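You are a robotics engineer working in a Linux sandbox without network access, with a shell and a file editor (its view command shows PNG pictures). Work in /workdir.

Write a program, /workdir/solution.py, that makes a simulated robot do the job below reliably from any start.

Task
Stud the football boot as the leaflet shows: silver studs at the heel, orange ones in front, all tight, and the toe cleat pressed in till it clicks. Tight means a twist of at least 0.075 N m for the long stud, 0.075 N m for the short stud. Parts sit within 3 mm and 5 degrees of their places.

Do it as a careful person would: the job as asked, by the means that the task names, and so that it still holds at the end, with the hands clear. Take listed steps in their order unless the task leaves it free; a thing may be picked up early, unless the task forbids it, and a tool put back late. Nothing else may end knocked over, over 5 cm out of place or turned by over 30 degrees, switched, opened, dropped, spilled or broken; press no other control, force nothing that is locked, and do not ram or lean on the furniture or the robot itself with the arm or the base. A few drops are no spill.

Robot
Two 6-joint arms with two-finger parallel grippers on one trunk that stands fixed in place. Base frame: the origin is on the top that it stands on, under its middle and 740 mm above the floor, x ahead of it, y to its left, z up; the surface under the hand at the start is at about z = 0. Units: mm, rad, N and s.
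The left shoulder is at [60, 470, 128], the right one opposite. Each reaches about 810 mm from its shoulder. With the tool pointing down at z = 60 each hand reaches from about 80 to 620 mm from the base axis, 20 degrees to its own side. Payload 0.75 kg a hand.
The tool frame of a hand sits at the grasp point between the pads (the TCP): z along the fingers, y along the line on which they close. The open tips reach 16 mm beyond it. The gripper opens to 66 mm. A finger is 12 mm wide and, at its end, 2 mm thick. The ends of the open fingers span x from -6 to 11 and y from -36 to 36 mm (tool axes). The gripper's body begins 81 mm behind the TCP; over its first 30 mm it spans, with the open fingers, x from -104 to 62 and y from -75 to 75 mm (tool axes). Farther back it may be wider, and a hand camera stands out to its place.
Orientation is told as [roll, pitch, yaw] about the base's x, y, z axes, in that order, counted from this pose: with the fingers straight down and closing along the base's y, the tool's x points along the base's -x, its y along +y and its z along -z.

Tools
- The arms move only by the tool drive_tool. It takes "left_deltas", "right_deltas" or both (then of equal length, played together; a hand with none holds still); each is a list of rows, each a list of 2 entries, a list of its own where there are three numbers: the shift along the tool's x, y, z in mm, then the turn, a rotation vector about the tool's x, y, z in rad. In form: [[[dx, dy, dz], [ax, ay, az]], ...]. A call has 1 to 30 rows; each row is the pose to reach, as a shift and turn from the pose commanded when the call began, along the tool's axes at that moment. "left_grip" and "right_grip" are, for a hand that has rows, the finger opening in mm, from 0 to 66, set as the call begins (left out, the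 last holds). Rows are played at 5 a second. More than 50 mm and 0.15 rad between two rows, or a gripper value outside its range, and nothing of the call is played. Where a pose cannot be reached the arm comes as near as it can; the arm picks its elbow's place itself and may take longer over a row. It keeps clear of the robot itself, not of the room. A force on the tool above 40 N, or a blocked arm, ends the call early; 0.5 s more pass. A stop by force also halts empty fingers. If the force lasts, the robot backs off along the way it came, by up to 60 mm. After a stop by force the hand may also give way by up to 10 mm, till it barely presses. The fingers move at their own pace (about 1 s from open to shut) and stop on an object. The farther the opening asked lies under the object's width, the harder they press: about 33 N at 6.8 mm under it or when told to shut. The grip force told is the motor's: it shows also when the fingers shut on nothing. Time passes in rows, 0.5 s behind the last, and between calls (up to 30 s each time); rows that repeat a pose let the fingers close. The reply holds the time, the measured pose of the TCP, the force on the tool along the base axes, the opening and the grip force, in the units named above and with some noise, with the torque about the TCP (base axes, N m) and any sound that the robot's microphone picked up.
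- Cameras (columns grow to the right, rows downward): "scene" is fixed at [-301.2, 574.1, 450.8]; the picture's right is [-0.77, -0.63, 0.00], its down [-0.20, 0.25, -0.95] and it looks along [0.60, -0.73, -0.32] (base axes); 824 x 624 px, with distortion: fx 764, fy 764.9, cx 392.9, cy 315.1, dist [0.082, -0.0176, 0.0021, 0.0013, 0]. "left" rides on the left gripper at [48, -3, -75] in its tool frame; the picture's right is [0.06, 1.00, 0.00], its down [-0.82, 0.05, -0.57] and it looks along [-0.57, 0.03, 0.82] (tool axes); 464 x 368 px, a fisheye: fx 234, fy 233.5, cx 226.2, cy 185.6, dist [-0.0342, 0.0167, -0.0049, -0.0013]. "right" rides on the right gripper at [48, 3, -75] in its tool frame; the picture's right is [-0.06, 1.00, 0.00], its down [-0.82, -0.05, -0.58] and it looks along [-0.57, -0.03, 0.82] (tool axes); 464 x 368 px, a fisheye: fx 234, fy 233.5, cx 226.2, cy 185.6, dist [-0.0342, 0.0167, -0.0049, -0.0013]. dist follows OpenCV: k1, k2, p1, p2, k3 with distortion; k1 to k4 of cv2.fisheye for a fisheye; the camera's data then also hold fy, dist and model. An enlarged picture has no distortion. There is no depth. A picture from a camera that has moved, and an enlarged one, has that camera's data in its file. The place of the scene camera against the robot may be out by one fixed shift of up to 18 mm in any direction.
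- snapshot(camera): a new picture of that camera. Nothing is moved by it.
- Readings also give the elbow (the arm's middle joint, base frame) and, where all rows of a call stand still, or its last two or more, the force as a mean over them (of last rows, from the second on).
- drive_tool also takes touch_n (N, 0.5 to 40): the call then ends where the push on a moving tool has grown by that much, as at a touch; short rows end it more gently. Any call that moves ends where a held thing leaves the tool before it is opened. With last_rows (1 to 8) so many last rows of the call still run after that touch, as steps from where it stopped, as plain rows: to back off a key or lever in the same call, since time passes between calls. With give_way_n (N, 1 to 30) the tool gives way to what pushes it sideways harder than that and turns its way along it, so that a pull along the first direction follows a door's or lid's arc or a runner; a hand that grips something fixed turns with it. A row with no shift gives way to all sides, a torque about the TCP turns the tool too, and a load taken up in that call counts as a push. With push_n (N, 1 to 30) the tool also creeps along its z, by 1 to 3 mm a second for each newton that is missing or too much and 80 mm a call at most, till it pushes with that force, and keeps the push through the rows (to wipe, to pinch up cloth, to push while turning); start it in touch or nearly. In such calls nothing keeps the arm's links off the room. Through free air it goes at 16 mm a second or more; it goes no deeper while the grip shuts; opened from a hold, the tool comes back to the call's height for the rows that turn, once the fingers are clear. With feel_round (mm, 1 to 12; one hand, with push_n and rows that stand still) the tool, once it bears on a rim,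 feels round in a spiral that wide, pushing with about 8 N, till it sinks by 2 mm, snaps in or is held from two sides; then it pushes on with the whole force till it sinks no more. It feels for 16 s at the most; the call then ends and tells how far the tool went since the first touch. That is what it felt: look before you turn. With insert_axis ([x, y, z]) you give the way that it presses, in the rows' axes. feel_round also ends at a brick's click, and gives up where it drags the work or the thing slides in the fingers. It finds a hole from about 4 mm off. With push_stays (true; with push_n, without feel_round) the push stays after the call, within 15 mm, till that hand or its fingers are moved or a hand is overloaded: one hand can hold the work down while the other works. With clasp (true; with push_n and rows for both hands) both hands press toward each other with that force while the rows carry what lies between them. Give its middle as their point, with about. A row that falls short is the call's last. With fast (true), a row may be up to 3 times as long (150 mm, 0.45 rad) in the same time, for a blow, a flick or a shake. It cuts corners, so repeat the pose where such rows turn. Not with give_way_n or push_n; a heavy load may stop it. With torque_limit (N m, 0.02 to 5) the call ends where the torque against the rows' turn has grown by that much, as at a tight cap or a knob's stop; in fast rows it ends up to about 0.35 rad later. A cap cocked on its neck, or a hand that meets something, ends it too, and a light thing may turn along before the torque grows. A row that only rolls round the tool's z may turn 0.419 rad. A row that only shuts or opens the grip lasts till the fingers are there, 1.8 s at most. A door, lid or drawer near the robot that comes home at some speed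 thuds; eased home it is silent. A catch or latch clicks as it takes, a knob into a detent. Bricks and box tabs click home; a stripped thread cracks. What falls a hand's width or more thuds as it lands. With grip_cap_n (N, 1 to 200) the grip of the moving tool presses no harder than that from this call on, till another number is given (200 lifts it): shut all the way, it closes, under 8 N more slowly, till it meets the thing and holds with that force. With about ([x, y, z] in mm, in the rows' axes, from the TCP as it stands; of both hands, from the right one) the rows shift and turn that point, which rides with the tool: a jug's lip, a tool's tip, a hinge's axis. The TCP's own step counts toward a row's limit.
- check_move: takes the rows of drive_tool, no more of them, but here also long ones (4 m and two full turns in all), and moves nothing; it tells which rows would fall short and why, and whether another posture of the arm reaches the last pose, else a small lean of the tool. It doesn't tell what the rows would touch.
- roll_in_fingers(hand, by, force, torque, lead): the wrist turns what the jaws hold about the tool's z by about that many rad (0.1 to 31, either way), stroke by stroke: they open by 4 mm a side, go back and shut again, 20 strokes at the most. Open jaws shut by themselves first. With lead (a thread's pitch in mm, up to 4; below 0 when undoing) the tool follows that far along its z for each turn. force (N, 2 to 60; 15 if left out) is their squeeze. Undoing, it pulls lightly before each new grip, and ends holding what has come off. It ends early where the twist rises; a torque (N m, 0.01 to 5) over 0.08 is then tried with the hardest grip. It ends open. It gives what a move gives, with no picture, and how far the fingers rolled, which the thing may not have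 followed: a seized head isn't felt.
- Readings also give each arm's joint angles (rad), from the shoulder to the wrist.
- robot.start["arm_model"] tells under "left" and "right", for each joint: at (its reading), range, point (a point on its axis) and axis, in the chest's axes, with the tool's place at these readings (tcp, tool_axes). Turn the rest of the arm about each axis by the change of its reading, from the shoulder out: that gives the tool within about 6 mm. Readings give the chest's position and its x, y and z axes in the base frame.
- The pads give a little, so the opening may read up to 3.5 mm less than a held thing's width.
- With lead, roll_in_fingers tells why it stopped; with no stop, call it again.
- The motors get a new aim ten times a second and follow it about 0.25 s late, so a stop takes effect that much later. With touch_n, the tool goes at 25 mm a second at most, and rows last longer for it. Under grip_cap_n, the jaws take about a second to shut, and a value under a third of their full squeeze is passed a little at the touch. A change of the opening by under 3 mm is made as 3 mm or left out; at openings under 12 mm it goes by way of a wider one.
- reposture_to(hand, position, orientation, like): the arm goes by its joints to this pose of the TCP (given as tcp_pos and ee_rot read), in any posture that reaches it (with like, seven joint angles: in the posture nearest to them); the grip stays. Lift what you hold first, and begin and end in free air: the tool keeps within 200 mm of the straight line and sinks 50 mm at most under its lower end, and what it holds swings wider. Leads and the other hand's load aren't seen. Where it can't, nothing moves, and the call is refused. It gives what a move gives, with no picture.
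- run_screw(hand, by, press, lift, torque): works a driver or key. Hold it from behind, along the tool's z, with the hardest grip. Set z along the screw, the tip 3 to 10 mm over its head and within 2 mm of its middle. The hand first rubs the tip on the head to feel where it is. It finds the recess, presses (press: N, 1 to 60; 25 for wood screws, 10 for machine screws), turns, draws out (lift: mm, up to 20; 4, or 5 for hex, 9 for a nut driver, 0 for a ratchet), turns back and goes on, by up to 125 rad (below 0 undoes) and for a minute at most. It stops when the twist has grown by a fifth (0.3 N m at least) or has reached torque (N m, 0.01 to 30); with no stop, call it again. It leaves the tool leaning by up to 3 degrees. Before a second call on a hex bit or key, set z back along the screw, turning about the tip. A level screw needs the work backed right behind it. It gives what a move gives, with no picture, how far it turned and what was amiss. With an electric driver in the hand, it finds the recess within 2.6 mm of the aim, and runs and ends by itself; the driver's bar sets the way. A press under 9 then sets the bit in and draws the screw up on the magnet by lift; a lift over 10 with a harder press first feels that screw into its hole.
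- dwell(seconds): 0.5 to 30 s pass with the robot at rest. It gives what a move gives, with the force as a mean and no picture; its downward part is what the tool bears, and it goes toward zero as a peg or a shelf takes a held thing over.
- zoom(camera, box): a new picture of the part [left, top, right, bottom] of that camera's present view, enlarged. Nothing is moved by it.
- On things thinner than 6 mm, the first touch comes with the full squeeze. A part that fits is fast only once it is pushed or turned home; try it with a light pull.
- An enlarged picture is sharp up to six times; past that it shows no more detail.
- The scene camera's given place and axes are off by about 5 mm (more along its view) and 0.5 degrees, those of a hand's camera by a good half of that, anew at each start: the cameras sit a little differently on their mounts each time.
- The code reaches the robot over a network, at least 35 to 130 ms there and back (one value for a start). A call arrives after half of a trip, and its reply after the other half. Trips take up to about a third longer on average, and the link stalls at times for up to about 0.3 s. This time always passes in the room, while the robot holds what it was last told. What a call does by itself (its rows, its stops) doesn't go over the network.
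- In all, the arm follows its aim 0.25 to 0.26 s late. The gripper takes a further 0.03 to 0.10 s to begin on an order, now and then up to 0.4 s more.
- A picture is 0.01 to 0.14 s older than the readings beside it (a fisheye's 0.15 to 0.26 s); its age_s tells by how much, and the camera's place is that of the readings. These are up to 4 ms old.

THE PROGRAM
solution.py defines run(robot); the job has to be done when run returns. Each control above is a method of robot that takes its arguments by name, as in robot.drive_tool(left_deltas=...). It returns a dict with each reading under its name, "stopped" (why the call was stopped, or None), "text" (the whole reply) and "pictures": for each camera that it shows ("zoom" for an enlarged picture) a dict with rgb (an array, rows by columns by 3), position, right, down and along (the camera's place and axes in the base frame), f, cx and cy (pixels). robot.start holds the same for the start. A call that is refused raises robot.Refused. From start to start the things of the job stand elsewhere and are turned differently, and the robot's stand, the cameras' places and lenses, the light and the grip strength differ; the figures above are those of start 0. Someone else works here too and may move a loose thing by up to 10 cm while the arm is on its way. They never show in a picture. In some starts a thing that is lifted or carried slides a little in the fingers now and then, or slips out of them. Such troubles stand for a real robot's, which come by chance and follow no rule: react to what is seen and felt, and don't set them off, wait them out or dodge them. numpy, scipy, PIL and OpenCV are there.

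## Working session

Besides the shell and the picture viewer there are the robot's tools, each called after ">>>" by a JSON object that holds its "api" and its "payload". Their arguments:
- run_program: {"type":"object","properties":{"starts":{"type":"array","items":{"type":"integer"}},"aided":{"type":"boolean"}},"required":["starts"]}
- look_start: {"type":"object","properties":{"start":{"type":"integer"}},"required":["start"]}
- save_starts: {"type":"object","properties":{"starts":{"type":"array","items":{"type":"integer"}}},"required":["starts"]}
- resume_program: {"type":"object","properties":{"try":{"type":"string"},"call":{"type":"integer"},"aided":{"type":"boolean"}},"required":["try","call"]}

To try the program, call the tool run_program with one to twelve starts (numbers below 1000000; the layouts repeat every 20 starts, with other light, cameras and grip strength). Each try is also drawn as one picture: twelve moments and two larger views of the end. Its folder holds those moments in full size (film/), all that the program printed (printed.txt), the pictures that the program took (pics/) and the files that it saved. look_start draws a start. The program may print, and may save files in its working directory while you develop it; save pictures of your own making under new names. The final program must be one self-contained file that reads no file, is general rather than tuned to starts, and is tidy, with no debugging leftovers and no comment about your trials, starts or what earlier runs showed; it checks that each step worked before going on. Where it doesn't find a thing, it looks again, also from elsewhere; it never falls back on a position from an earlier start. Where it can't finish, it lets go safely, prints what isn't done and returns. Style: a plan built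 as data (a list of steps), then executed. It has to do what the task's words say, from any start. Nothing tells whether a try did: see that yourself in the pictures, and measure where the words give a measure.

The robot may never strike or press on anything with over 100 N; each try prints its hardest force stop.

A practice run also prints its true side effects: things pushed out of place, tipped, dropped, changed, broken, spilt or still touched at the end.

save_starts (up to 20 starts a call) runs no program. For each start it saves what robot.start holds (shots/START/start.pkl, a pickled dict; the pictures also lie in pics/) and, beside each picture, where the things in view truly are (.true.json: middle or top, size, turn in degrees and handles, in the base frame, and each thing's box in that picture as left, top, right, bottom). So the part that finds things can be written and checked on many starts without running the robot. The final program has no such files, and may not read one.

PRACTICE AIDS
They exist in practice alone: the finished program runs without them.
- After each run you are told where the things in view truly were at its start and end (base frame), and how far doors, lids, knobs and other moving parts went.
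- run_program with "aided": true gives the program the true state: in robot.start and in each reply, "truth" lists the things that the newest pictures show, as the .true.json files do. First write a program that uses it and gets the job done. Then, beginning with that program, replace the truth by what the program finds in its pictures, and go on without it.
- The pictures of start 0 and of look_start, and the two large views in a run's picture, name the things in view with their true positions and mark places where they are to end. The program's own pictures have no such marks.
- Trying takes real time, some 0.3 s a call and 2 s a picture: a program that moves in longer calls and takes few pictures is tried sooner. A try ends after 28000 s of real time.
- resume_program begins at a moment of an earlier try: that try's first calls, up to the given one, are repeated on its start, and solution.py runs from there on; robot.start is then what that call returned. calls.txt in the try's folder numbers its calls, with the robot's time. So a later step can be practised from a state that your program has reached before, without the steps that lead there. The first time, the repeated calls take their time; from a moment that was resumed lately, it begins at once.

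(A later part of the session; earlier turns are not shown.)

View /workdir/pics/all_scene0.png

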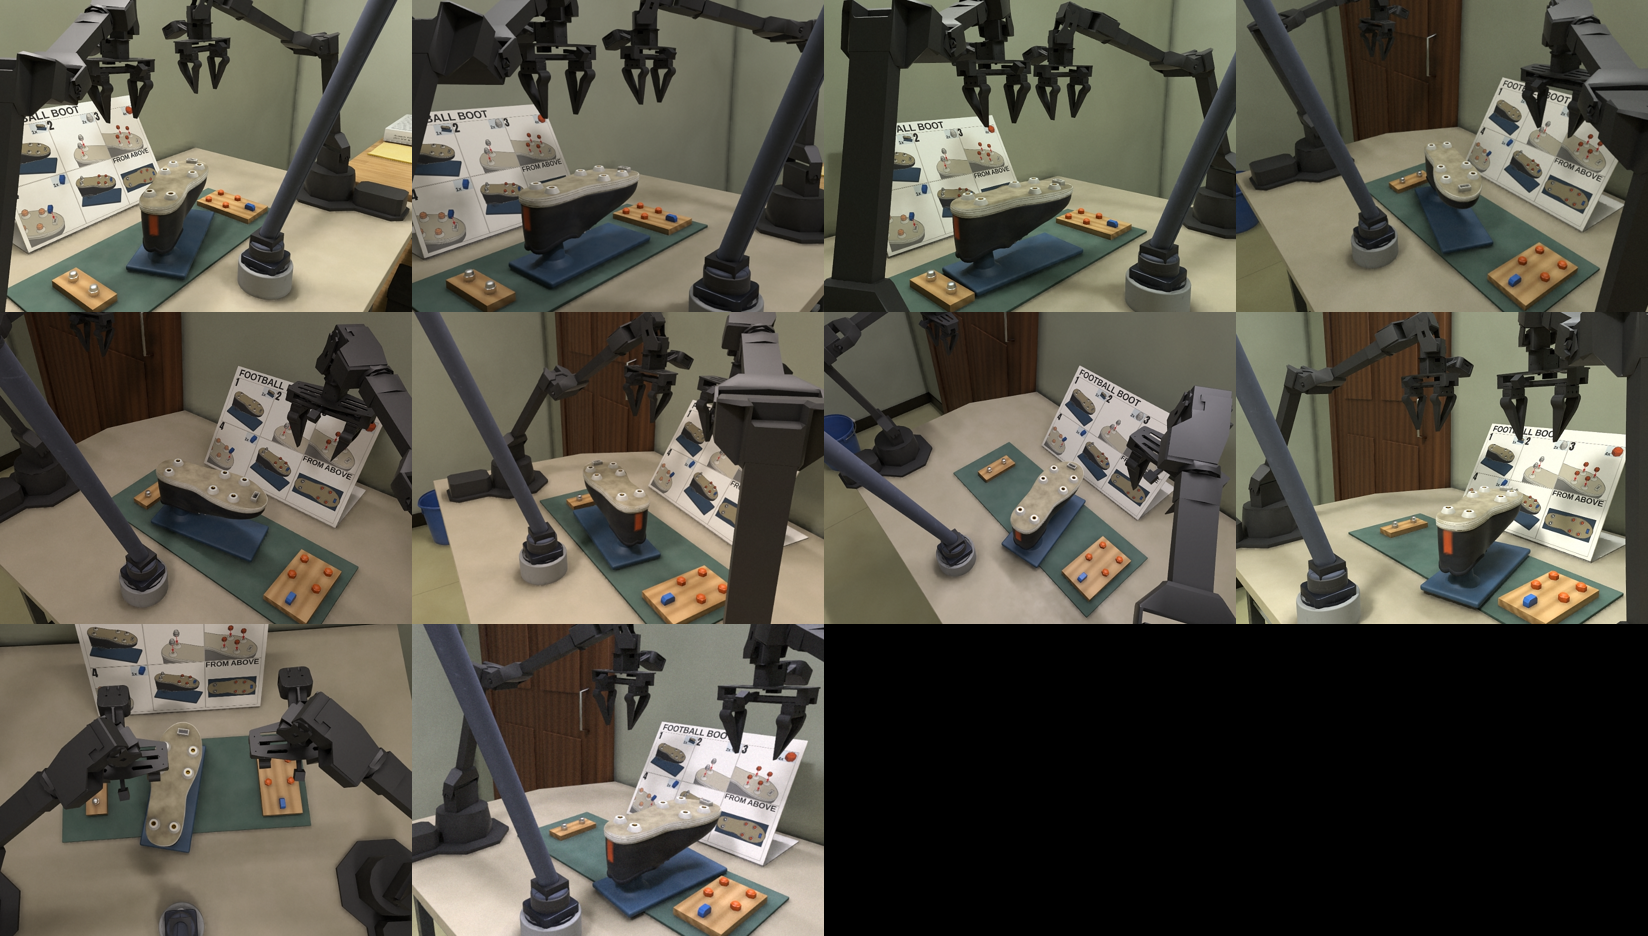

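View /workdir/pics/all_scene1.png

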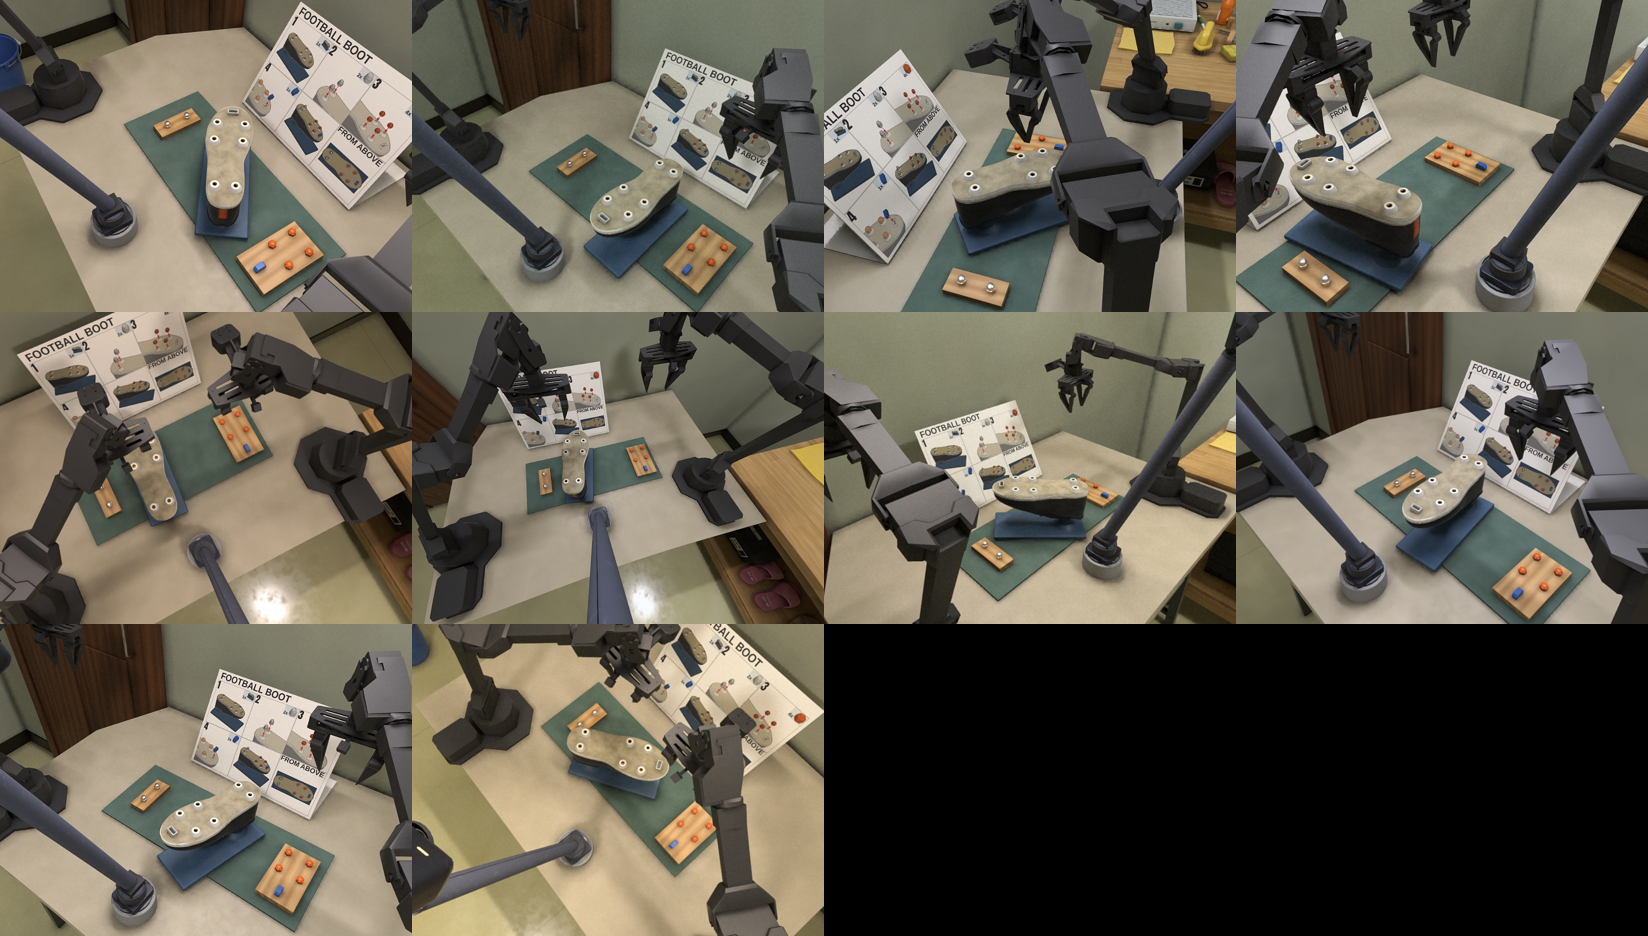

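```bash
cd /workdir; cat > solution.py <<'EOF'
import numpy as np, pickle
def run(robot):
    print(robot.start.get("truth"))
    r = robot.zoom(camera="scene", box=[400,90,820,460])
    print(r["text"], {k:(v if k!='rgb' else v.shape) for k,v in r["pictures"]["zoom"].items()})
    r = robot.zoom(camera="scene", box=[200,330,480,500])
    r = robot.zoom(camera="scene", box=[500,480,720,624])
    r = robot.zoom(camera="right", box=[150,60,310,200])
    print(r["text"], {k:(v if k!='rgb' else v.shape) for k,v in r["pictures"]["zoom"].items()})
    r = robot.drive_tool(right_deltas=[[[0,0,0],[0,0,0]]], right_grip=20)
    print(r["text"], r.keys(), r["pictures"].keys())
    print(r.get("truth"))
EOF
```

```text
(no output)
```

>>> {"api": "run_program", "payload": {"starts": [9], "aided": true}}

```text
start 9: the program ran to its end; ended at 2 s after 5 calls; force stops 0; side effects: none; picture: runs/004_start9/film.png
truly, at the start (base frame, mm): mounted football boot middle [258.0, -26.0, 85.0], turned -7.0 degrees; long stud middle [305.0, 290.0, 25.0], turned -90.0 degrees; long stud middle [245.0, 290.0, 25.0], turned -90.0 degrees; short stud middle [320.0, -130.0, 23.0], turned -90.0 degrees; short stud middle [265.0, -130.0, 23.0], turned -90.0 degrees; short stud middle [320.0, -185.0, 23.0], turned -90.0 degrees; short stud middle [265.0, -185.0, 23.0], turned -90.0 degrees; toe cleat middle [210.0, -157.0, 24.0], turned -90.0 degrees; stud kit board middle [275.0, 75.0, 10.0], turned -90.0 degrees; stud leaflet middle [570.0, 75.0, 133.0], turned -90.0 degrees
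truly, at the end (base frame, mm): mounted football boot middle [258.0, -26.0, 85.0], turned -7.0 degrees; long stud middle [305.0, 290.0, 25.0], turned -90.0 degrees; long stud middle [245.0, 290.0, 25.0], turned -90.0 degrees; short stud middle [320.0, -130.0, 23.0], turned -90.0 degrees; short stud middle [265.0, -130.0, 23.0], turned -90.0 degrees; short stud middle [320.0, -185.0, 23.0], turned -90.0 degrees; short stud middle [265.0, -185.0, 23.0], turned -90.0 degrees; toe cleat middle [210.0, -157.0, 24.0], turned -90.0 degrees; stud kit board middle [275.0, 75.0, 10.0], turned -90.0 degrees; stud leaflet middle [570.0, 75.0, 133.0], turned -90.0 degrees
eft_joint angles: [1.044, 0.293, 0.0, 0.84, 0.002, 2.023, 1.044]
left_elbow: [131.9, 346.0, 398.0]
right_tcp_pos: [310.9, -169.9, 302.2]
right_ee_rot: [-0.009, 0.005, 0.002]
right_wrist_force: [0.4, -0.6, -0.8]
right_mean force: [-0.03, -0.39, -0.18]
right_wrist_torque: [0.1, -0.03, -0.01]
right_finger_gap: 20.1
right_gripper_force: 0.0
right_joint angles: [0.874, 0.159, 0.0, 1.119, 0.0, 1.876, 0.871]
right_elbow: [128.1, -387.9, 414.9]
right joints allow a turn about the tool's z of: [2.094, -3.84]
chest position: [0.1, 0.1, 128.0]
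chest axes: [[1.0, 0.0, 0.0], [0.0, 1.0, 0.0], [0.0, 0.0, 1.0]] dict_keys(['stopped', 'text', 'time_s', 'left_tcp_pos', 'left_ee_rot', 'left_wrist_force', 'left_mean force', 'left_wrist_torque', 'left_finger_gap', 'left_gripper_force', 'left_joint angles', 'left_elbow', 'right_tcp_pos', 'right_ee_rot', 'right_wrist_force', 'right_mean force', 'right_wrist_torque', 'right_finger_gap', 'right_gripper_force', 'right_joint angles', 'right_elbow', "right joints allow a turn about the tool's z of", 'chest position', 'chest axes', 'truth', 'pictures']) dict_keys([])
[{'name': 'mounted football boot', 'centre': [258.0, -26.0, 85.0], 'size': [275.0, 120.0, 157.0], 'yaw': -7.0, 'tilt': 1, 'foot_top_z': [4.0, 166.0]}, {'name': 'long stud', 'centre': [305.0, 290.0, 25.0], 'size': [16.0, 18.0, 24.0], 'yaw': -90.0, 'tilt': 0, 'foot_top_z': [13.0, 37.0]}, {'name': 'long stud', 'centre': [245.0, 290.0, 25.0], 'size': [16.0, 18.0, 24.0], 'yaw': -90.0, 'tilt': 0, 'foot_top_z': [13.0, 37.0]}, {'name': 'short stud', 'centre': [320.0, -130.0, 23.0], 'size': [16.0, 18.0, 20.0], 'yaw': -90.0, 'tilt': 0, 'foot_top_z': [13.0, 33.0]}, {'name': 'short stud', 'centre': [265.0, -130.0, 23.0], 'size': [16.0, 18.0, 20.0], 'yaw': -90.0, 'tilt': 0, 'foot_top_z': [13.0, 33.0]}, {'name': 'short stud', 'centre': [320.0, -185.0, 23.0], 'size': [16.0, 18.0, 20.0], 'yaw': -90.0, 'tilt': 0, 'foot_top_z': [13.0, 33.0]}, {'name': 'short stud', 'centre': [265.0, -185.0, 23.0], 'size': [16.0, 18.0, 20.0], 'yaw': -90.0, 'tilt': 0, 'foot_top_z': [13.0, 33.0]}, {'name': 'toe cleat', 'centre': [210.0, -157.0, 24.0], 'size': [12.0, 25.0, 20.0], 'yaw': -90.0, 'tilt': 0, 'foot_top_z': [15.0, 34.0]}, {'name': 'stud kit board', 'centre': [275.0, 75.0, 10.0], 'size': [600.0, 240.0, 20.0], 'yaw': -90.0, 'tilt': 0, 'foot_top_z':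 [0.0, 20.0]}, {'name': 'stud leaflet', 'centre': [570.0, 75.0, 133.0], 'size': [420.0, 193.0, 265.0], 'yaw': -90.0, 'tilt': 0, 'foot_top_z': [0.0, 265.0]}]
```

```bash
cd /workdir; ls -R runs/004_start9 | head -40; cat runs/004_start9/calls.txt; grep -v "^left\|^right\|^chest" runs/004_start9/printed.txt | cut -c1-700
```

```text
runs/004_start9:
calls.txt
film
film.png
pics
printed.txt
solution.py

runs/004_start9/film:
00_0s.png
01_0s.png
02_0s.png
03_0s.png
04_0s.png
05_0s.png
06_2s.png
07_2s.png
08_2s.png
09_2s.png
10_2s.png
11_2s.png

runs/004_start9/pics:
000_left.json
000_left.png
000_right.json
000_right.png
000_scene.json
000_scene.png
001_zoom.json
001_zoom.png
002_zoom.json
002_zoom.png
003_zoom.json
003_zoom.png
004_zoom.json
004_zoom.png
1 0.1 s zoom
2 0.2 s zoom
3 0.2 s zoom
4 0.3 s zoom
5 1.7 s drive_tool
[{'name': 'mounted football boot', 'centre': [258.0, -26.0, 85.0], 'size': [275.0, 120.0, 157.0], 'yaw': -7.0, 'tilt': 1, 'foot_top_z': [4.0, 166.0]}, {'name': 'long stud', 'centre': [305.0, 290.0, 25.0], 'size': [16.0, 18.0, 24.0], 'yaw': -90.0, 'tilt': 0, 'foot_top_z': [13.0, 37.0]}, {'name': 'long stud', 'centre': [245.0, 290.0, 25.0], 'size': [16.0, 18.0, 24.0], 'yaw': -90.0, 'tilt': 0, 'foot_top_z': [13.0, 37.0]}, {'name': 'short stud', 'centre': [320.0, -130.0, 23.0], 'size': [16.0, 18.0, 20.0], 'yaw': -90.0, 'tilt': 0, 'foot_top_z': [13.0, 33.0]}, {'name': 'short stud', 'centre': [265.0, -130.0, 23.0], 'size': [16.0, 18.0, 20.0], 'yaw': -90.0, 'tilt': 0, 'foot_top_z': [13.0, 33.0]}, {
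1.70 times; it has an f, cx and cy of its own {'position': array([-313.9, -466.5,  433.2]), 'right': array([ 0.7258, -0.6879,  0.    ]), 'down': array([-0.2037, -0.2149, -0.9552]), 'along': array([ 0.6571,  0.6933, -0.296 ]), 'f': 1319.3, 'cx': 100.3, 'cy': 380.6, 'age_s': 0.027, 'rgb': (626, 824, 3)}
2.46 times; it has an f, cx and cy of its own {'position': array([ 263.8, -166.6,  377.1]), 'right': array([ 0.0569,  0.9983, -0.0085]), 'down': array([ 0.8201, -0.0419,  0.5708]), 'along': array([ 0.5694, -0.0395, -0.8211]), 'f': 574.9, 'cx': 219.5, 'cy': 396.6, 'age_s': 0.215, 'rgb': (464, 464, 3)}
time_s: 1.7
[{'name': 'mounted football boot', 'centre': [258.0, -26.0, 85.0], 'size': [275.0, 120.0, 157.0], 'yaw': -7.0, 'tilt': 1, 'foot_top_z': [4.0, 166.0]}, {'name': 'long stud', 'centre': [305.0, 290.0, 25.0], 'size': [16.0, 18.0, 24.0], 'yaw': -90.0, 'tilt': 0, 'foot_top_z': [13.0, 37.0]}, {'name': 'long stud', 'centre': [245.0, 290.0, 25.0], 'size': [16.0, 18.0, 24.0], 'yaw': -90.0, 'tilt': 0, 'foot_top_z': [13.0, 37.0]}, {'name': 'short stud', 'centre': [320.0, -130.0, 23.0], 'size': [16.0, 18.0, 20.0], 'yaw': -90.0, 'tilt': 0, 'foot_top_z': [13.0, 33.0]}, {'name': 'short stud', 'centre': [265.0, -130.0, 23.0], 'size': [16.0, 18.0, 20.0], 'yaw': -90.0, 'tilt': 0, 'foot_top_z': [13.0, 33.0]}, {
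```

View /workdir/runs/004_start9/pics/001_zoom.png

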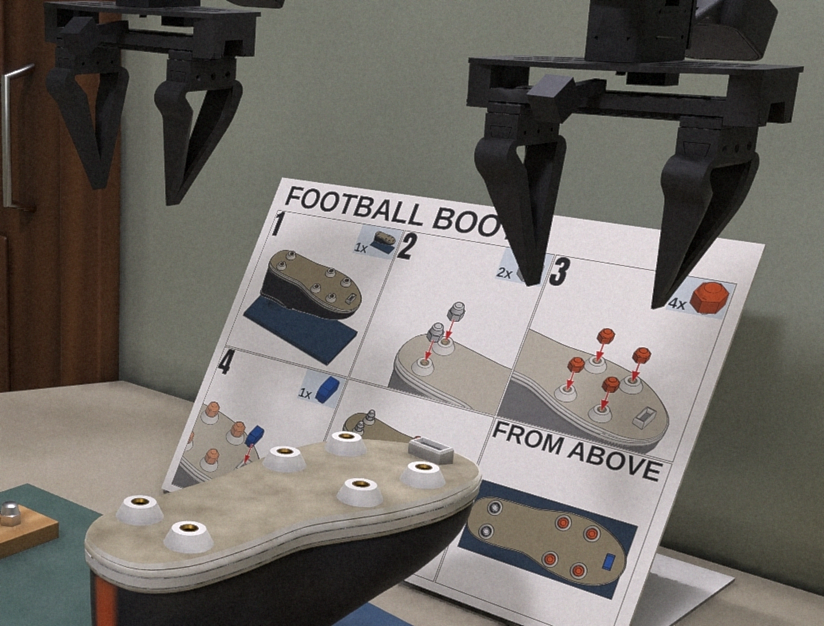

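View /workdir/runs/004_start9/pics/002_zoom.png

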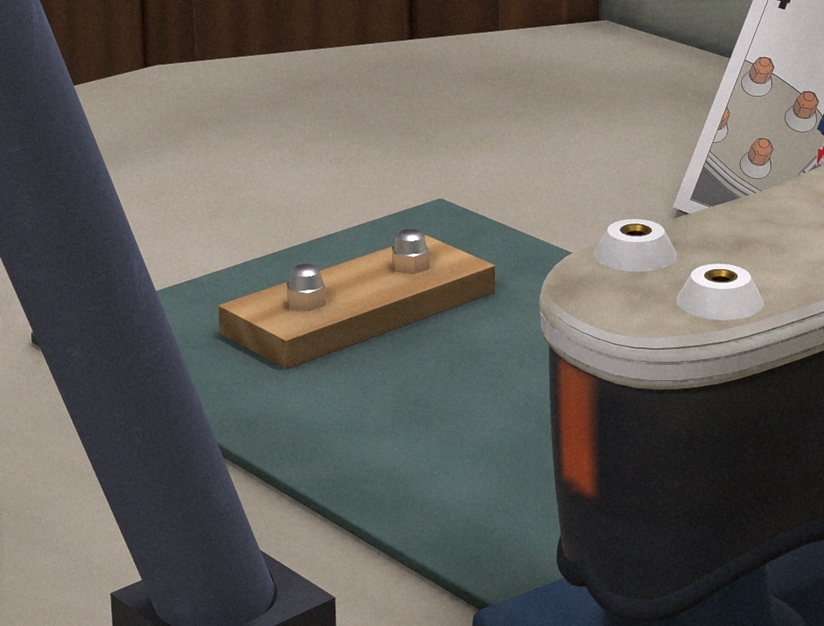

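View /workdir/runs/004_start9/pics/003_zoom.png

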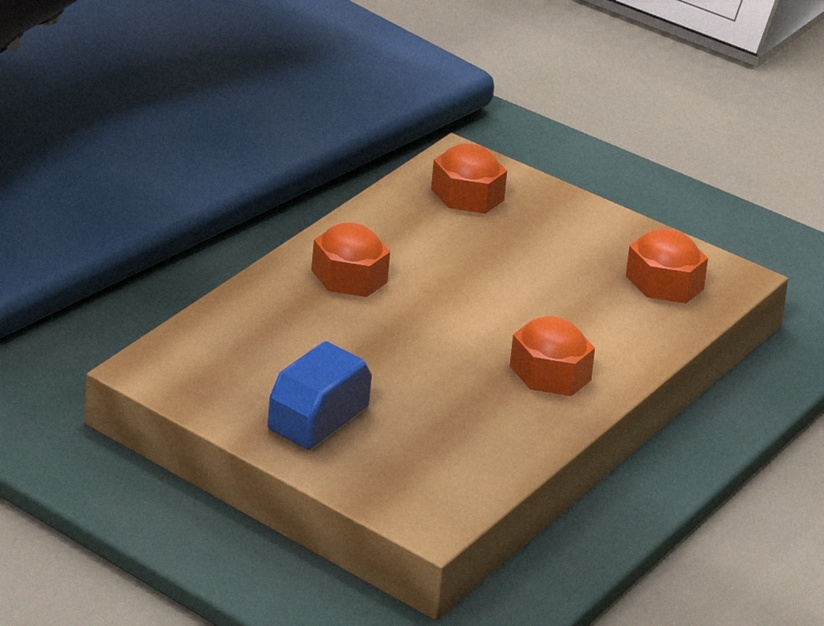

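View /workdir/runs/004_start9/film.png

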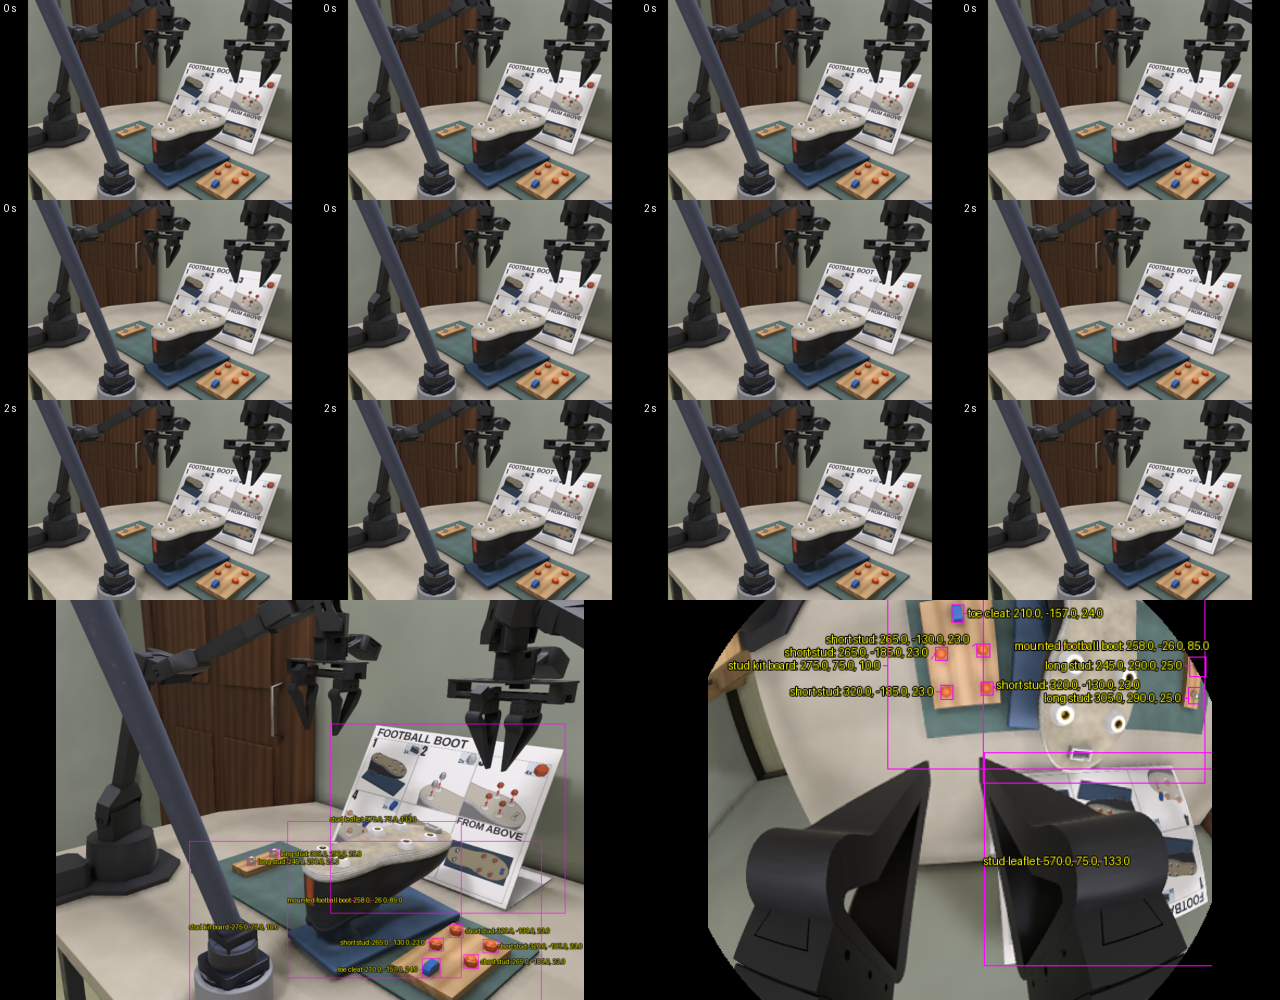

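```bash
mkdir -p /workdir/dev; cd /workdir; cat > dev/base.py <<'EOF'
import numpy as np, pickle, cv2
from scipy.spatial.transform import Rotation as Rot
R0 = np.diag([-1.0, 1.0, -1.0])
def rv(v): return Rot.from_rotvec(v).as_matrix()
def lg(R): return Rot.from_matrix(R).as_rotvec()
def Rz(a): return rv([0, 0, a])
LOG = []
class Rob:
    def __init__(s, robot):
        s.robot = robot; s.r = robot.start
        LOG.append(("start", {}, robot.start))
    def call(s, name, **kw):
        r = getattr(s.robot, name)(**kw)
        LOG.append((name, kw, r))
        if "left_tcp_pos" in r: s.r = r
        return r
    def pose(s, h):
        return np.array(s.r[h + "_tcp_pos"], float), Rot.from_euler("xyz", s.r[h + "_ee_rot"]).as_matrix() @ R0
    def rel(s, h, dp, dr=(0, 0, 0), grip=None, hold=1, step=35, **kw):
        p, R = s.pose(h)
        d = R.T @ np.array(dp, float); a = R.T @ np.array(dr, float)
        n = int(max(1, np.ceil(np.linalg.norm(d) / step), np.ceil(np.linalg.norm(a) / 0.14)))
        rows = [[(d * k / n).tolist(), (a * k / n).tolist()] for k in range(1, n + 1)]
        rows += [rows[-1]] * min(hold, 30 - n)
        kw[h + "_deltas"] = rows
        if grip is not None: kw[h + "_grip"] = grip
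        return s.call("drive_tool", **kw)
    def goto(s, h, P, Rt, **kw):
        p, R = s.pose(h)
        return s.rel(h, np.array(P) - p, lg(Rt @ R.T), **kw)
    def show(s, h, tag=""):
        r = s.r
        print(tag, r["time_s"], r[h + "_tcp_pos"], r[h + "_ee_rot"], "F", r[h + "_wrist_force"], "T", r[h + "_wrist_torque"], "gap", r[h + "_finger_gap"], r[h + "_gripper_force"], r["stopped"] or "")
    def save(s):
        pickle.dump(LOG, open("log.pkl", "wb"))
EOF
cat > dev/e1.py <<'EOF'
def run(robot):
    b = Rob(robot)
    b.goto("left", [250, 330, 330], R0)
    h = "right"
    # boot of start 9: (258,-26), yaw -7
    for P, yaw in [([258, -30, 300], -1.57), ([258, -20, 260], -1.57), ([230, 0, 230], -1.57), ([290, -10, 220], -1.57), ([230, -30, 280], -0.8), ([240, -30, 300], 0), ([260, -60, 280], 0.8), ([258, -60, 280], 1.57), ([258, -60, 230], 1.57), ([180, -50, 200], 1.57), ([320, -60, 200], 1.57)]:
        b.goto(h, P, Rz(yaw) @ R0, hold=3); b.show(h, str(P))
        b.call("snapshot", camera=h)
        b.call("zoom", camera=h, box=[60, 0, 400, 200])
    b.goto(h, [258, -60, 260], Rz(1.57) @ R0, hold=3); b.show(h)
    for d in [(1,0,0)]*6+[(-1,0,0)]*8+[(0,1,0)]*6+[(0,-1,0)]*8+[(0,0,1)]*8+[(0,0,-1)]*12:
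        b.rel(h, d, hold=1); b.show(h, str(d))
    b.save()
EOF
cat dev/base.py dev/e1.py > solution.py
```

```text
(no output)
```

>>> {"api": "run_program", "payload": {"starts": [9]}}

```text
start 9: the program ran to its end; ended at 75 s after 83 calls; force stops 0; side effects: none; picture: runs/005_start9/film.png
truly, at the start (base frame, mm): mounted football boot middle [258.0, -26.0, 85.0], turned -7.0 degrees; long stud middle [305.0, 290.0, 25.0], turned -90.0 degrees; long stud middle [245.0, 290.0, 25.0], turned -90.0 degrees; short stud middle [320.0, -130.0, 23.0], turned -90.0 degrees; short stud middle [265.0, -130.0, 23.0], turned -90.0 degrees; short stud middle [320.0, -185.0, 23.0], turned -90.0 degrees; short stud middle [265.0, -185.0, 23.0], turned -90.0 degrees; toe cleat middle [210.0, -157.0, 24.0], turned -90.0 degrees; stud kit board middle [275.0, 75.0, 10.0], turned -90.0 degrees; stud leaflet middle [570.0, 75.0, 133.0], turned -90.0 degrees
truly, at the end (base frame, mm): mounted football boot middle [258.0, -26.0, 85.0], turned -7.0 degrees; long stud middle [305.0, 290.0, 25.0], turned -90.0 degrees; long stud middle [245.0, 290.0, 25.0], turned -90.0 degrees; short stud middle [320.0, -130.0, 23.0], turned -90.0 degrees; short stud middle [265.0, -130.0, 23.0], turned -90.0 degrees; short stud middle [320.0, -185.0, 23.0], turned -90.0 degrees; short stud middle [265.0, -185.0, 23.0], turned -90.0 degrees; toe cleat middle [210.0, -157.0, 24.0], turned -90.0 degrees; stud kit board middle [275.0, 75.0, 10.0], turned -90.0 degrees; stud leaflet middle [570.0, 75.0, 133.0], turned -90.0 degrees
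] [0.014, 0.03, 1.569] F [4.6, 10.9, 5.6] T [-0.16, 0.05, 0.0] gap 66.1 0.0 
(0, -1, 0) 55.4 [260.3, -58.7, 244.0] [0.016, 0.031, 1.569] F [5.9, 11.9, 4.8] T [-0.18, 0.06, -0.06] gap 66.1 0.0 
(0, 0, 1) 56.4 [260.3, -58.9, 244.2] [0.016, 0.031, 1.569] F [1.5, 3.5, -2.2] T [0.1, -0.09, -0.01] gap 66.1 0.1 
(0, 0, 1) 57.3 [260.2, -59.2, 244.8] [0.016, 0.031, 1.569] F [1.3, 3.2, -2.2] T [0.16, -0.1, -0.04] gap 66.1 0.1 
(0, 0, 1) 58.3 [259.8, -60.2, 245.5] [0.018, 0.035, 1.569] F [-0.7, 0.2, -5.3] T [0.15, -0.11, -0.05] gap 66.1 0.1 
(0, 0, 1) 59.5 [260.2, -60.4, 247.3] [0.016, 0.033, 1.569] F [-0.9, -1.4, -5.3] T [0.17, -0.09, -0.05] gap 66.1 0.1 
(0, 0, 1) 60.4 [259.9, -60.5, 249.2] [0.016, 0.031, 1.569] F [-1.4, -1.5, -3.7] T [0.16, -0.08, -0.02] gap 66.1 0.1 
(0, 0, 1) 61.4 [259.7, -60.6, 251.0] [0.016, 0.03, 1.569] F [-0.5, -1.9, -4.7] T [0.13, -0.09, -0.01] gap 66.1 0.1 
(0, 0, 1) 62.4 [259.7, -61.1, 252.8] [0.014, 0.028, 1.567] F [-0.5, -2.2, -4.5] T [0.19, -0.07, -0.01] gap 66.1 0.0 
(0, 0, 1) 63.3 [259.8, -61.1, 253.8] [0.014, 0.028, 1.567] F [-0.5, -1.8, -5.4] T [0.18, -0.11, -0.05] gap 66.1 0.0 
(0, 0, -1) 64.3 [259.8, -61.1, 254.2] [0.014, 0.028, 1.567] F [-1.7, -1.1, -4.9] T [0.16, -0.09, -0.04] gap 66.1 0.1 
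(0, 0, -1) 65.3 [259.7, -61.1, 254.4] [0.014, 0.026, 1.567] F [3.9, 7.4, 2.9] T [-0.19, 0.06, -0.04] gap 66.1 0.1 
(0, 0, -1) 66.2 [259.9, -60.7, 254.5] [0.012, 0.025, 1.567] F [4.3, 8.9, 4.9] T [-0.16, 0.08, 0.02] gap 66.1 0.0 
(0, 0, -1) 67.2 [260.1, -60.4, 254.1] [0.012, 0.023, 1.567] F [3.7, 9.7, 5.2] T [-0.18, 0.09, -0.03] gap 66.1 0.1 
(0, 0, -1) 68.2 [260.2, -60.2, 253.7] [0.012, 0.023, 1.567] F [3.5, 9.1, 4.7] T [-0.16, 0.08, -0.02] gap 66.1 0.1 
(0, 0, -1) 69.1 [260.2, -60.2, 252.1] [0.012, 0.023, 1.567] F [4.3, 8.5, 5.0] T [-0.18, 0.07, -0.04] gap 66.1 0.0 
(0, 0, -1) 70.1 [260.3, -59.8, 250.1] [0.012, 0.023, 1.567] F [4.1, 9.0, 4.2] T [-0.15, 0.06, -0.06] gap 66.1 0.1 
(0, 0, -1) 71.1 [260.4, -59.4, 248.7] [0.012, 0.023, 1.567] F [4.0, 9.7, 5.4] T [-0.18, 0.04, 0.0] gap 66.1 0.0 
(0, 0, -1) 72.0 [260.5, -59.4, 248.4] [0.012, 0.021, 1.568] F [4.2, 9.4, 4.9] T [-0.19, 0.07, -0.02] gap 66.1 0.0 
(0, 0, -1) 73.0 [260.7, -59.6, 246.6] [0.012, 0.023, 1.567] F [4.5, 10.2, 5.3] T [-0.18, 0.06, -0.03] gap 66.1 0.0 
(0, 0, -1) 74.0 [260.8, -59.5, 246.2] [0.012, 0.023, 1.567] F [3.5, 9.4, 5.1] T [-0.14, 0.07, -0.01] gap 66.1 0.1 
(0, 0, -1) 75.0 [260.4, -59.9, 243.7] [0.014, 0.026, 1.567] F [3.0, 6.2, 2.2] T [-0.14, 0.08, 0.0] gap 66.1 0.0
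```

```bash
cd /workdir; ls runs/005_start9; head -52 runs/005_start9/printed.txt | cut -c1-130; python3 -c "
from PIL import Image
import glob
fs=sorted(glob.glob('runs/005_start9/pics/*_right.png'))
W=Image.new('RGB',(464*4,368*3))
for i,f in enumerate(fs[:12]): W.paste(Image.open(f),((i%4)*464,(i//4)*368))
W.save('pics/m.png')
print([Image.open(f).size for f in sorted(glob.glob('runs/005_start9/pics/*_zoom.png'))][:2])
"
```

```text
calls.txt
film
film.png
log.pkl
pics
printed.txt
solution.py
[258, -30, 300] 5.1 [259.6, -36.9, 303.2] [0.005, 0.005, -1.518] F [-3.5, -6.3, -2.3] T [0.13, -0.08, 0.0] gap 66.1 0.1 
[258, -20, 260] 6.9 [259.4, -15.2, 240.7] [-0.014, -0.035, -1.569] F [5.5, 13.0, 5.7] T [-0.19, 0.06, 0.02] gap 66.1 0.2 
[230, 0, 230] 8.4 [229.7, -0.1, 231.2] [0.003, -0.002, -1.569] F [5.3, 14.2, 5.1] T [-0.14, 0.11, 0.03] gap 66.1 0.2 
[290, -10, 220] 10.2 [287.0, -12.9, 236.4] [0.012, 0.037, -1.577] F [-7.4, -12.0, -6.3] T [0.13, -0.1, -0.06] gap 66.1 0.1 
[230, -30, 280] 12.7 [234.2, -25.3, 264.7] [-0.032, -0.014, -0.799] F [5.9, 14.6, 7.3] T [-0.15, 0.11, 0.0] gap 66.1 0.2 
[240, -30, 300] 15.2 [235.6, -34.8, 316.2] [0.03, -0.016, 0.003] F [-3.5, -9.9, -5.1] T [0.18, -0.04, -0.01] gap 66.1 0.0 
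[260, -60, 280] 17.8 [261.6, -54.9, 264.5] [-0.009, 0.033, 0.796] F [6.3, 12.7, 4.9] T [-0.17, 0.12, -0.01] gap 66.1 0.0 
[258, -60, 280] 20.3 [260.2, -61.0, 280.6] [0.0, -0.001, 1.569] F [4.8, 12.6, 6.6] T [-0.18, 0.06, -0.03] gap 66.1 0.0 
[258, -60, 230] 22.0 [259.7, -61.8, 229.1] [0.0, -0.001, 1.569] F [5.0, 10.1, 4.3] T [-0.18, 0.05, -0.04] gap 66.1 0.1 
[180, -50, 200] 24.0 [177.6, -49.5, 201.4] [-0.004, -0.003, 1.573] F [3.8, 9.3, 3.5] T [-0.17, 0.1, 0.03] gap 66.1 0.1 
[320, -60, 200] 26.3 [316.5, -60.9, 214.5] [-0.01, -0.028, 1.572] F [-6.3, -9.2, -3.4] T [0.19, -0.04, 0.0] gap 66.1 0.0 
 28.2 [262.8, -57.2, 240.0] [0.016, 0.035, 1.571] F [0.4, -0.1, -4.4] T [0.16, -0.01, 0.04] gap 66.1 0.0 
(1, 0, 0) 29.2 [262.7, -57.1, 240.9] [0.014, 0.033, 1.571] F [0.2, 0.7, -4.1] T [0.19, -0.07, 0.01] gap 66.1 0.1 
(1, 0, 0) 30.1 [263.0, -57.7, 243.1] [0.014, 0.031, 1.569] F [-1.2, -1.7, -4.6] T [0.12, -0.12, -0.05] gap 66.1 0.1 
(1, 0, 0) 31.1 [264.6, -58.3, 245.5] [0.012, 0.028, 1.567] F [-1.6, -2.2, -4.8] T [0.14, -0.09, 0.0] gap 66.1 0.0 
(1, 0, 0) 32.1 [265.2, -58.4, 245.7] [0.012, 0.026, 1.567] F [-2.1, -1.5, -4.3] T [0.1, -0.18, -0.01] gap 66.1 0.1 
(1, 0, 0) 33.1 [265.9, -59.0, 247.0] [0.012, 0.026, 1.567] F [-2.8, -2.9, -4.4] T [0.19, -0.13, -0.03] gap 66.1 0.1 
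(1, 0, 0) 34.0 [266.7, -59.4, 248.7] [0.011, 0.023, 1.569] F [-2.5, -4.0, -4.6] T [0.16, -0.13, -0.01] gap 66.1 0.0 
(-1, 0, 0) 35.0 [266.8, -59.4, 249.0] [0.011, 0.023, 1.569] F [-0.3, -0.1, -2.6] T [0.04, -0.07, -0.01] gap 66.1 0.0 
(-1, 0, 0) 36.0 [266.8, -59.4, 249.1] [0.011, 0.023, 1.569] F [3.2, 3.3, 0.9] T [0.01, -0.04, 0.0] gap 66.1 0.1 
(-1, 0, 0) 37.0 [266.2, -59.2, 249.2] [0.011, 0.023, 1.569] F [4.5, 6.9, 3.2] T [-0.06, -0.02, 0.02] gap 66.1 0.0 
(-1, 0, 0) 37.9 [265.0, -59.4, 248.0] [0.012, 0.026, 1.571] F [5.1, 10.4, 4.8] T [-0.18, 0.04, 0.02] gap 66.1 0.1 
(-1, 0, 0) 38.9 [264.5, -59.1, 248.0] [0.012, 0.026, 1.571] F [5.8, 9.3, 4.9] T [-0.19, 0.05, 0.02] gap 66.1 0.0 
(-1, 0, 0) 39.9 [262.7, -58.7, 246.7] [0.014, 0.028, 1.571] F [6.0, 10.8, 4.6] T [-0.15, 0.04, 0.04] gap 66.1 0.1 
(-1, 0, 0) 40.8 [262.2, -58.5, 246.8] [0.014, 0.028, 1.571] F [4.0, 7.6, 3.1] T [-0.13, 0.03, 0.04] gap 66.1 0.1 
(-1, 0, 0) 41.8 [261.4, -58.0, 246.0] [0.014, 0.03, 1.571] F [5.4, 11.2, 5.0] T [-0.18, 0.03, 0.02] gap 66.1 0.0 
(0, 1, 0) 42.8 [260.9, -57.9, 246.2] [0.014, 0.03, 1.571] F [3.8, 5.1, 1.4] T [-0.07, 0.0, -0.01] gap 66.1 0.0 
(0, 1, 0) 43.7 [260.7, -57.9, 246.5] [0.014, 0.028, 1.571] F [1.9, 3.4, 0.6] T [-0.11, 0.07, 0.02] gap 66.1 0.0 
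(0, 1, 0) 44.7 [260.6, -57.7, 246.9] [0.014, 0.028, 1.571] F [-1.1, -3.3, -4.4] T [0.03, -0.04, 0.01] gap 66.1 0.1 
(0, 1, 0) 45.7 [260.1, -56.5, 250.7] [0.009, 0.019, 1.571] F [-1.5, -5.7, -4.3] T [0.16, -0.12, 0.01] gap 66.1 0.0 
(0, 1, 0) 46.6 [259.8, -56.0, 252.5] [0.007, 0.016, 1.571] F [-3.5, -6.1, -5.7] T [0.12, -0.12, 0.04] gap 66.1 0.0 
(0, 1, 0) 47.6 [259.4, -55.3, 253.2] [0.007, 0.012, 1.571] F [-4.0, -5.8, -6.6] T [0.13, -0.1, -0.06] gap 66.1 0.0 
(0, -1, 0) 48.6 [259.3, -55.5, 253.7] [0.007, 0.014, 1.571] F [-3.3, -6.7, -5.8] T [0.15, -0.09, 0.0] gap 66.1 0.0 
(0, -1, 0) 49.6 [259.2, -55.9, 253.8] [0.007, 0.014, 1.571] F [2.2, 4.4, 2.8] T [-0.07, 0.02, -0.04] gap 66.1 0.1 
(0, -1, 0) 50.5 [259.2, -55.9, 253.7] [0.007, 0.014, 1.571] F [2.3, 6.4, 4.1] T [-0.11, 0.02, -0.03] gap 66.1 0.1 
(0, -1, 0) 51.5 [259.2, -56.4, 252.5] [0.009, 0.017, 1.571] F [4.2, 7.7, 5.1] T [-0.1, 0.03, -0.05] gap 66.1 0.0 
(0, -1, 0) 52.5 [259.2, -56.8, 249.7] [0.011, 0.021, 1.569] F [3.9, 9.4, 4.6] T [-0.15, 0.04, -0.04] gap 66.1 0.1 
(0, -1, 0) 53.4 [259.3, -57.3, 247.6] [0.012, 0.026, 1.569] F [4.5, 10.1, 5.1] T [-0.18, 0.05, -0.02] gap 66.1 0.0 
(0, -1, 0) 54.4 [259.6, -58.1, 245.3] [0.014, 0.03, 1.569] F [4.6, 10.9, 5.6] T [-0.16, 0.05, 0.0] gap 66.1 0.0 
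(0, -1, 0) 55.4 [260.3, -58.7, 244.0] [0.016, 0.031, 1.569] F [5.9, 11.9, 4.8] T [-0.18, 0.06, -0.06] gap 66.1 0.0 
(0, 0, 1) 56.4 [260.3, -58.9, 244.2] [0.016, 0.031, 1.569] F [1.5, 3.5, -2.2] T [0.1, -0.09, -0.01] gap 66.1 0.1 
(0, 0, 1) 57.3 [260.2, -59.2, 244.8] [0.016, 0.031, 1.569] F [1.3, 3.2, -2.2] T [0.16, -0.1, -0.04] gap 66.1 0.1 
(0, 0, 1) 58.3 [259.8, -60.2, 245.5] [0.018, 0.035, 1.569] F [-0.7, 0.2, -5.3] T [0.15, -0.11, -0.05] gap 66.1 0.1 
(0, 0, 1) 59.5 [260.2, -60.4, 247.3] [0.016, 0.033, 1.569] F [-0.9, -1.4, -5.3] T [0.17, -0.09, -0.05] gap 66.1 0.1 
(0, 0, 1) 60.4 [259.9, -60.5, 249.2] [0.016, 0.031, 1.569] F [-1.4, -1.5, -3.7] T [0.16, -0.08, -0.02] gap 66.1 0.1 
(0, 0, 1) 61.4 [259.7, -60.6, 251.0] [0.016, 0.03, 1.569] F [-0.5, -1.9, -4.7] T [0.13, -0.09, -0.01] gap 66.1 0.1 
(0, 0, 1) 62.4 [259.7, -61.1, 252.8] [0.014, 0.028, 1.567] F [-0.5, -2.2, -4.5] T [0.19, -0.07, -0.01] gap 66.1 0.0 
(0, 0, 1) 63.3 [259.8, -61.1, 253.8] [0.014, 0.028, 1.567] F [-0.5, -1.8, -5.4] T [0.18, -0.11, -0.05] gap 66.1 0.0 
(0, 0, -1) 64.3 [259.8, -61.1, 254.2] [0.014, 0.028, 1.567] F [-1.7, -1.1, -4.9] T [0.16, -0.09, -0.04] gap 66.1 0.1 
(0, 0, -1) 65.3 [259.7, -61.1, 254.4] [0.014, 0.026, 1.567] F [3.9, 7.4, 2.9] T [-0.19, 0.06, -0.04] gap 66.1 0.1 
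(0, 0, -1) 66.2 [259.9, -60.7, 254.5] [0.012, 0.025, 1.567] F [4.3, 8.9, 4.9] T [-0.16, 0.08, 0.02] gap 66.1 0.0 
(0, 0, -1) 67.2 [260.1, -60.4, 254.1] [0.012, 0.023, 1.567] F [3.7, 9.7, 5.2] T [-0.18, 0.09, -0.03] gap 66.1 0.1 
[(464, 464), (464, 464)]
```

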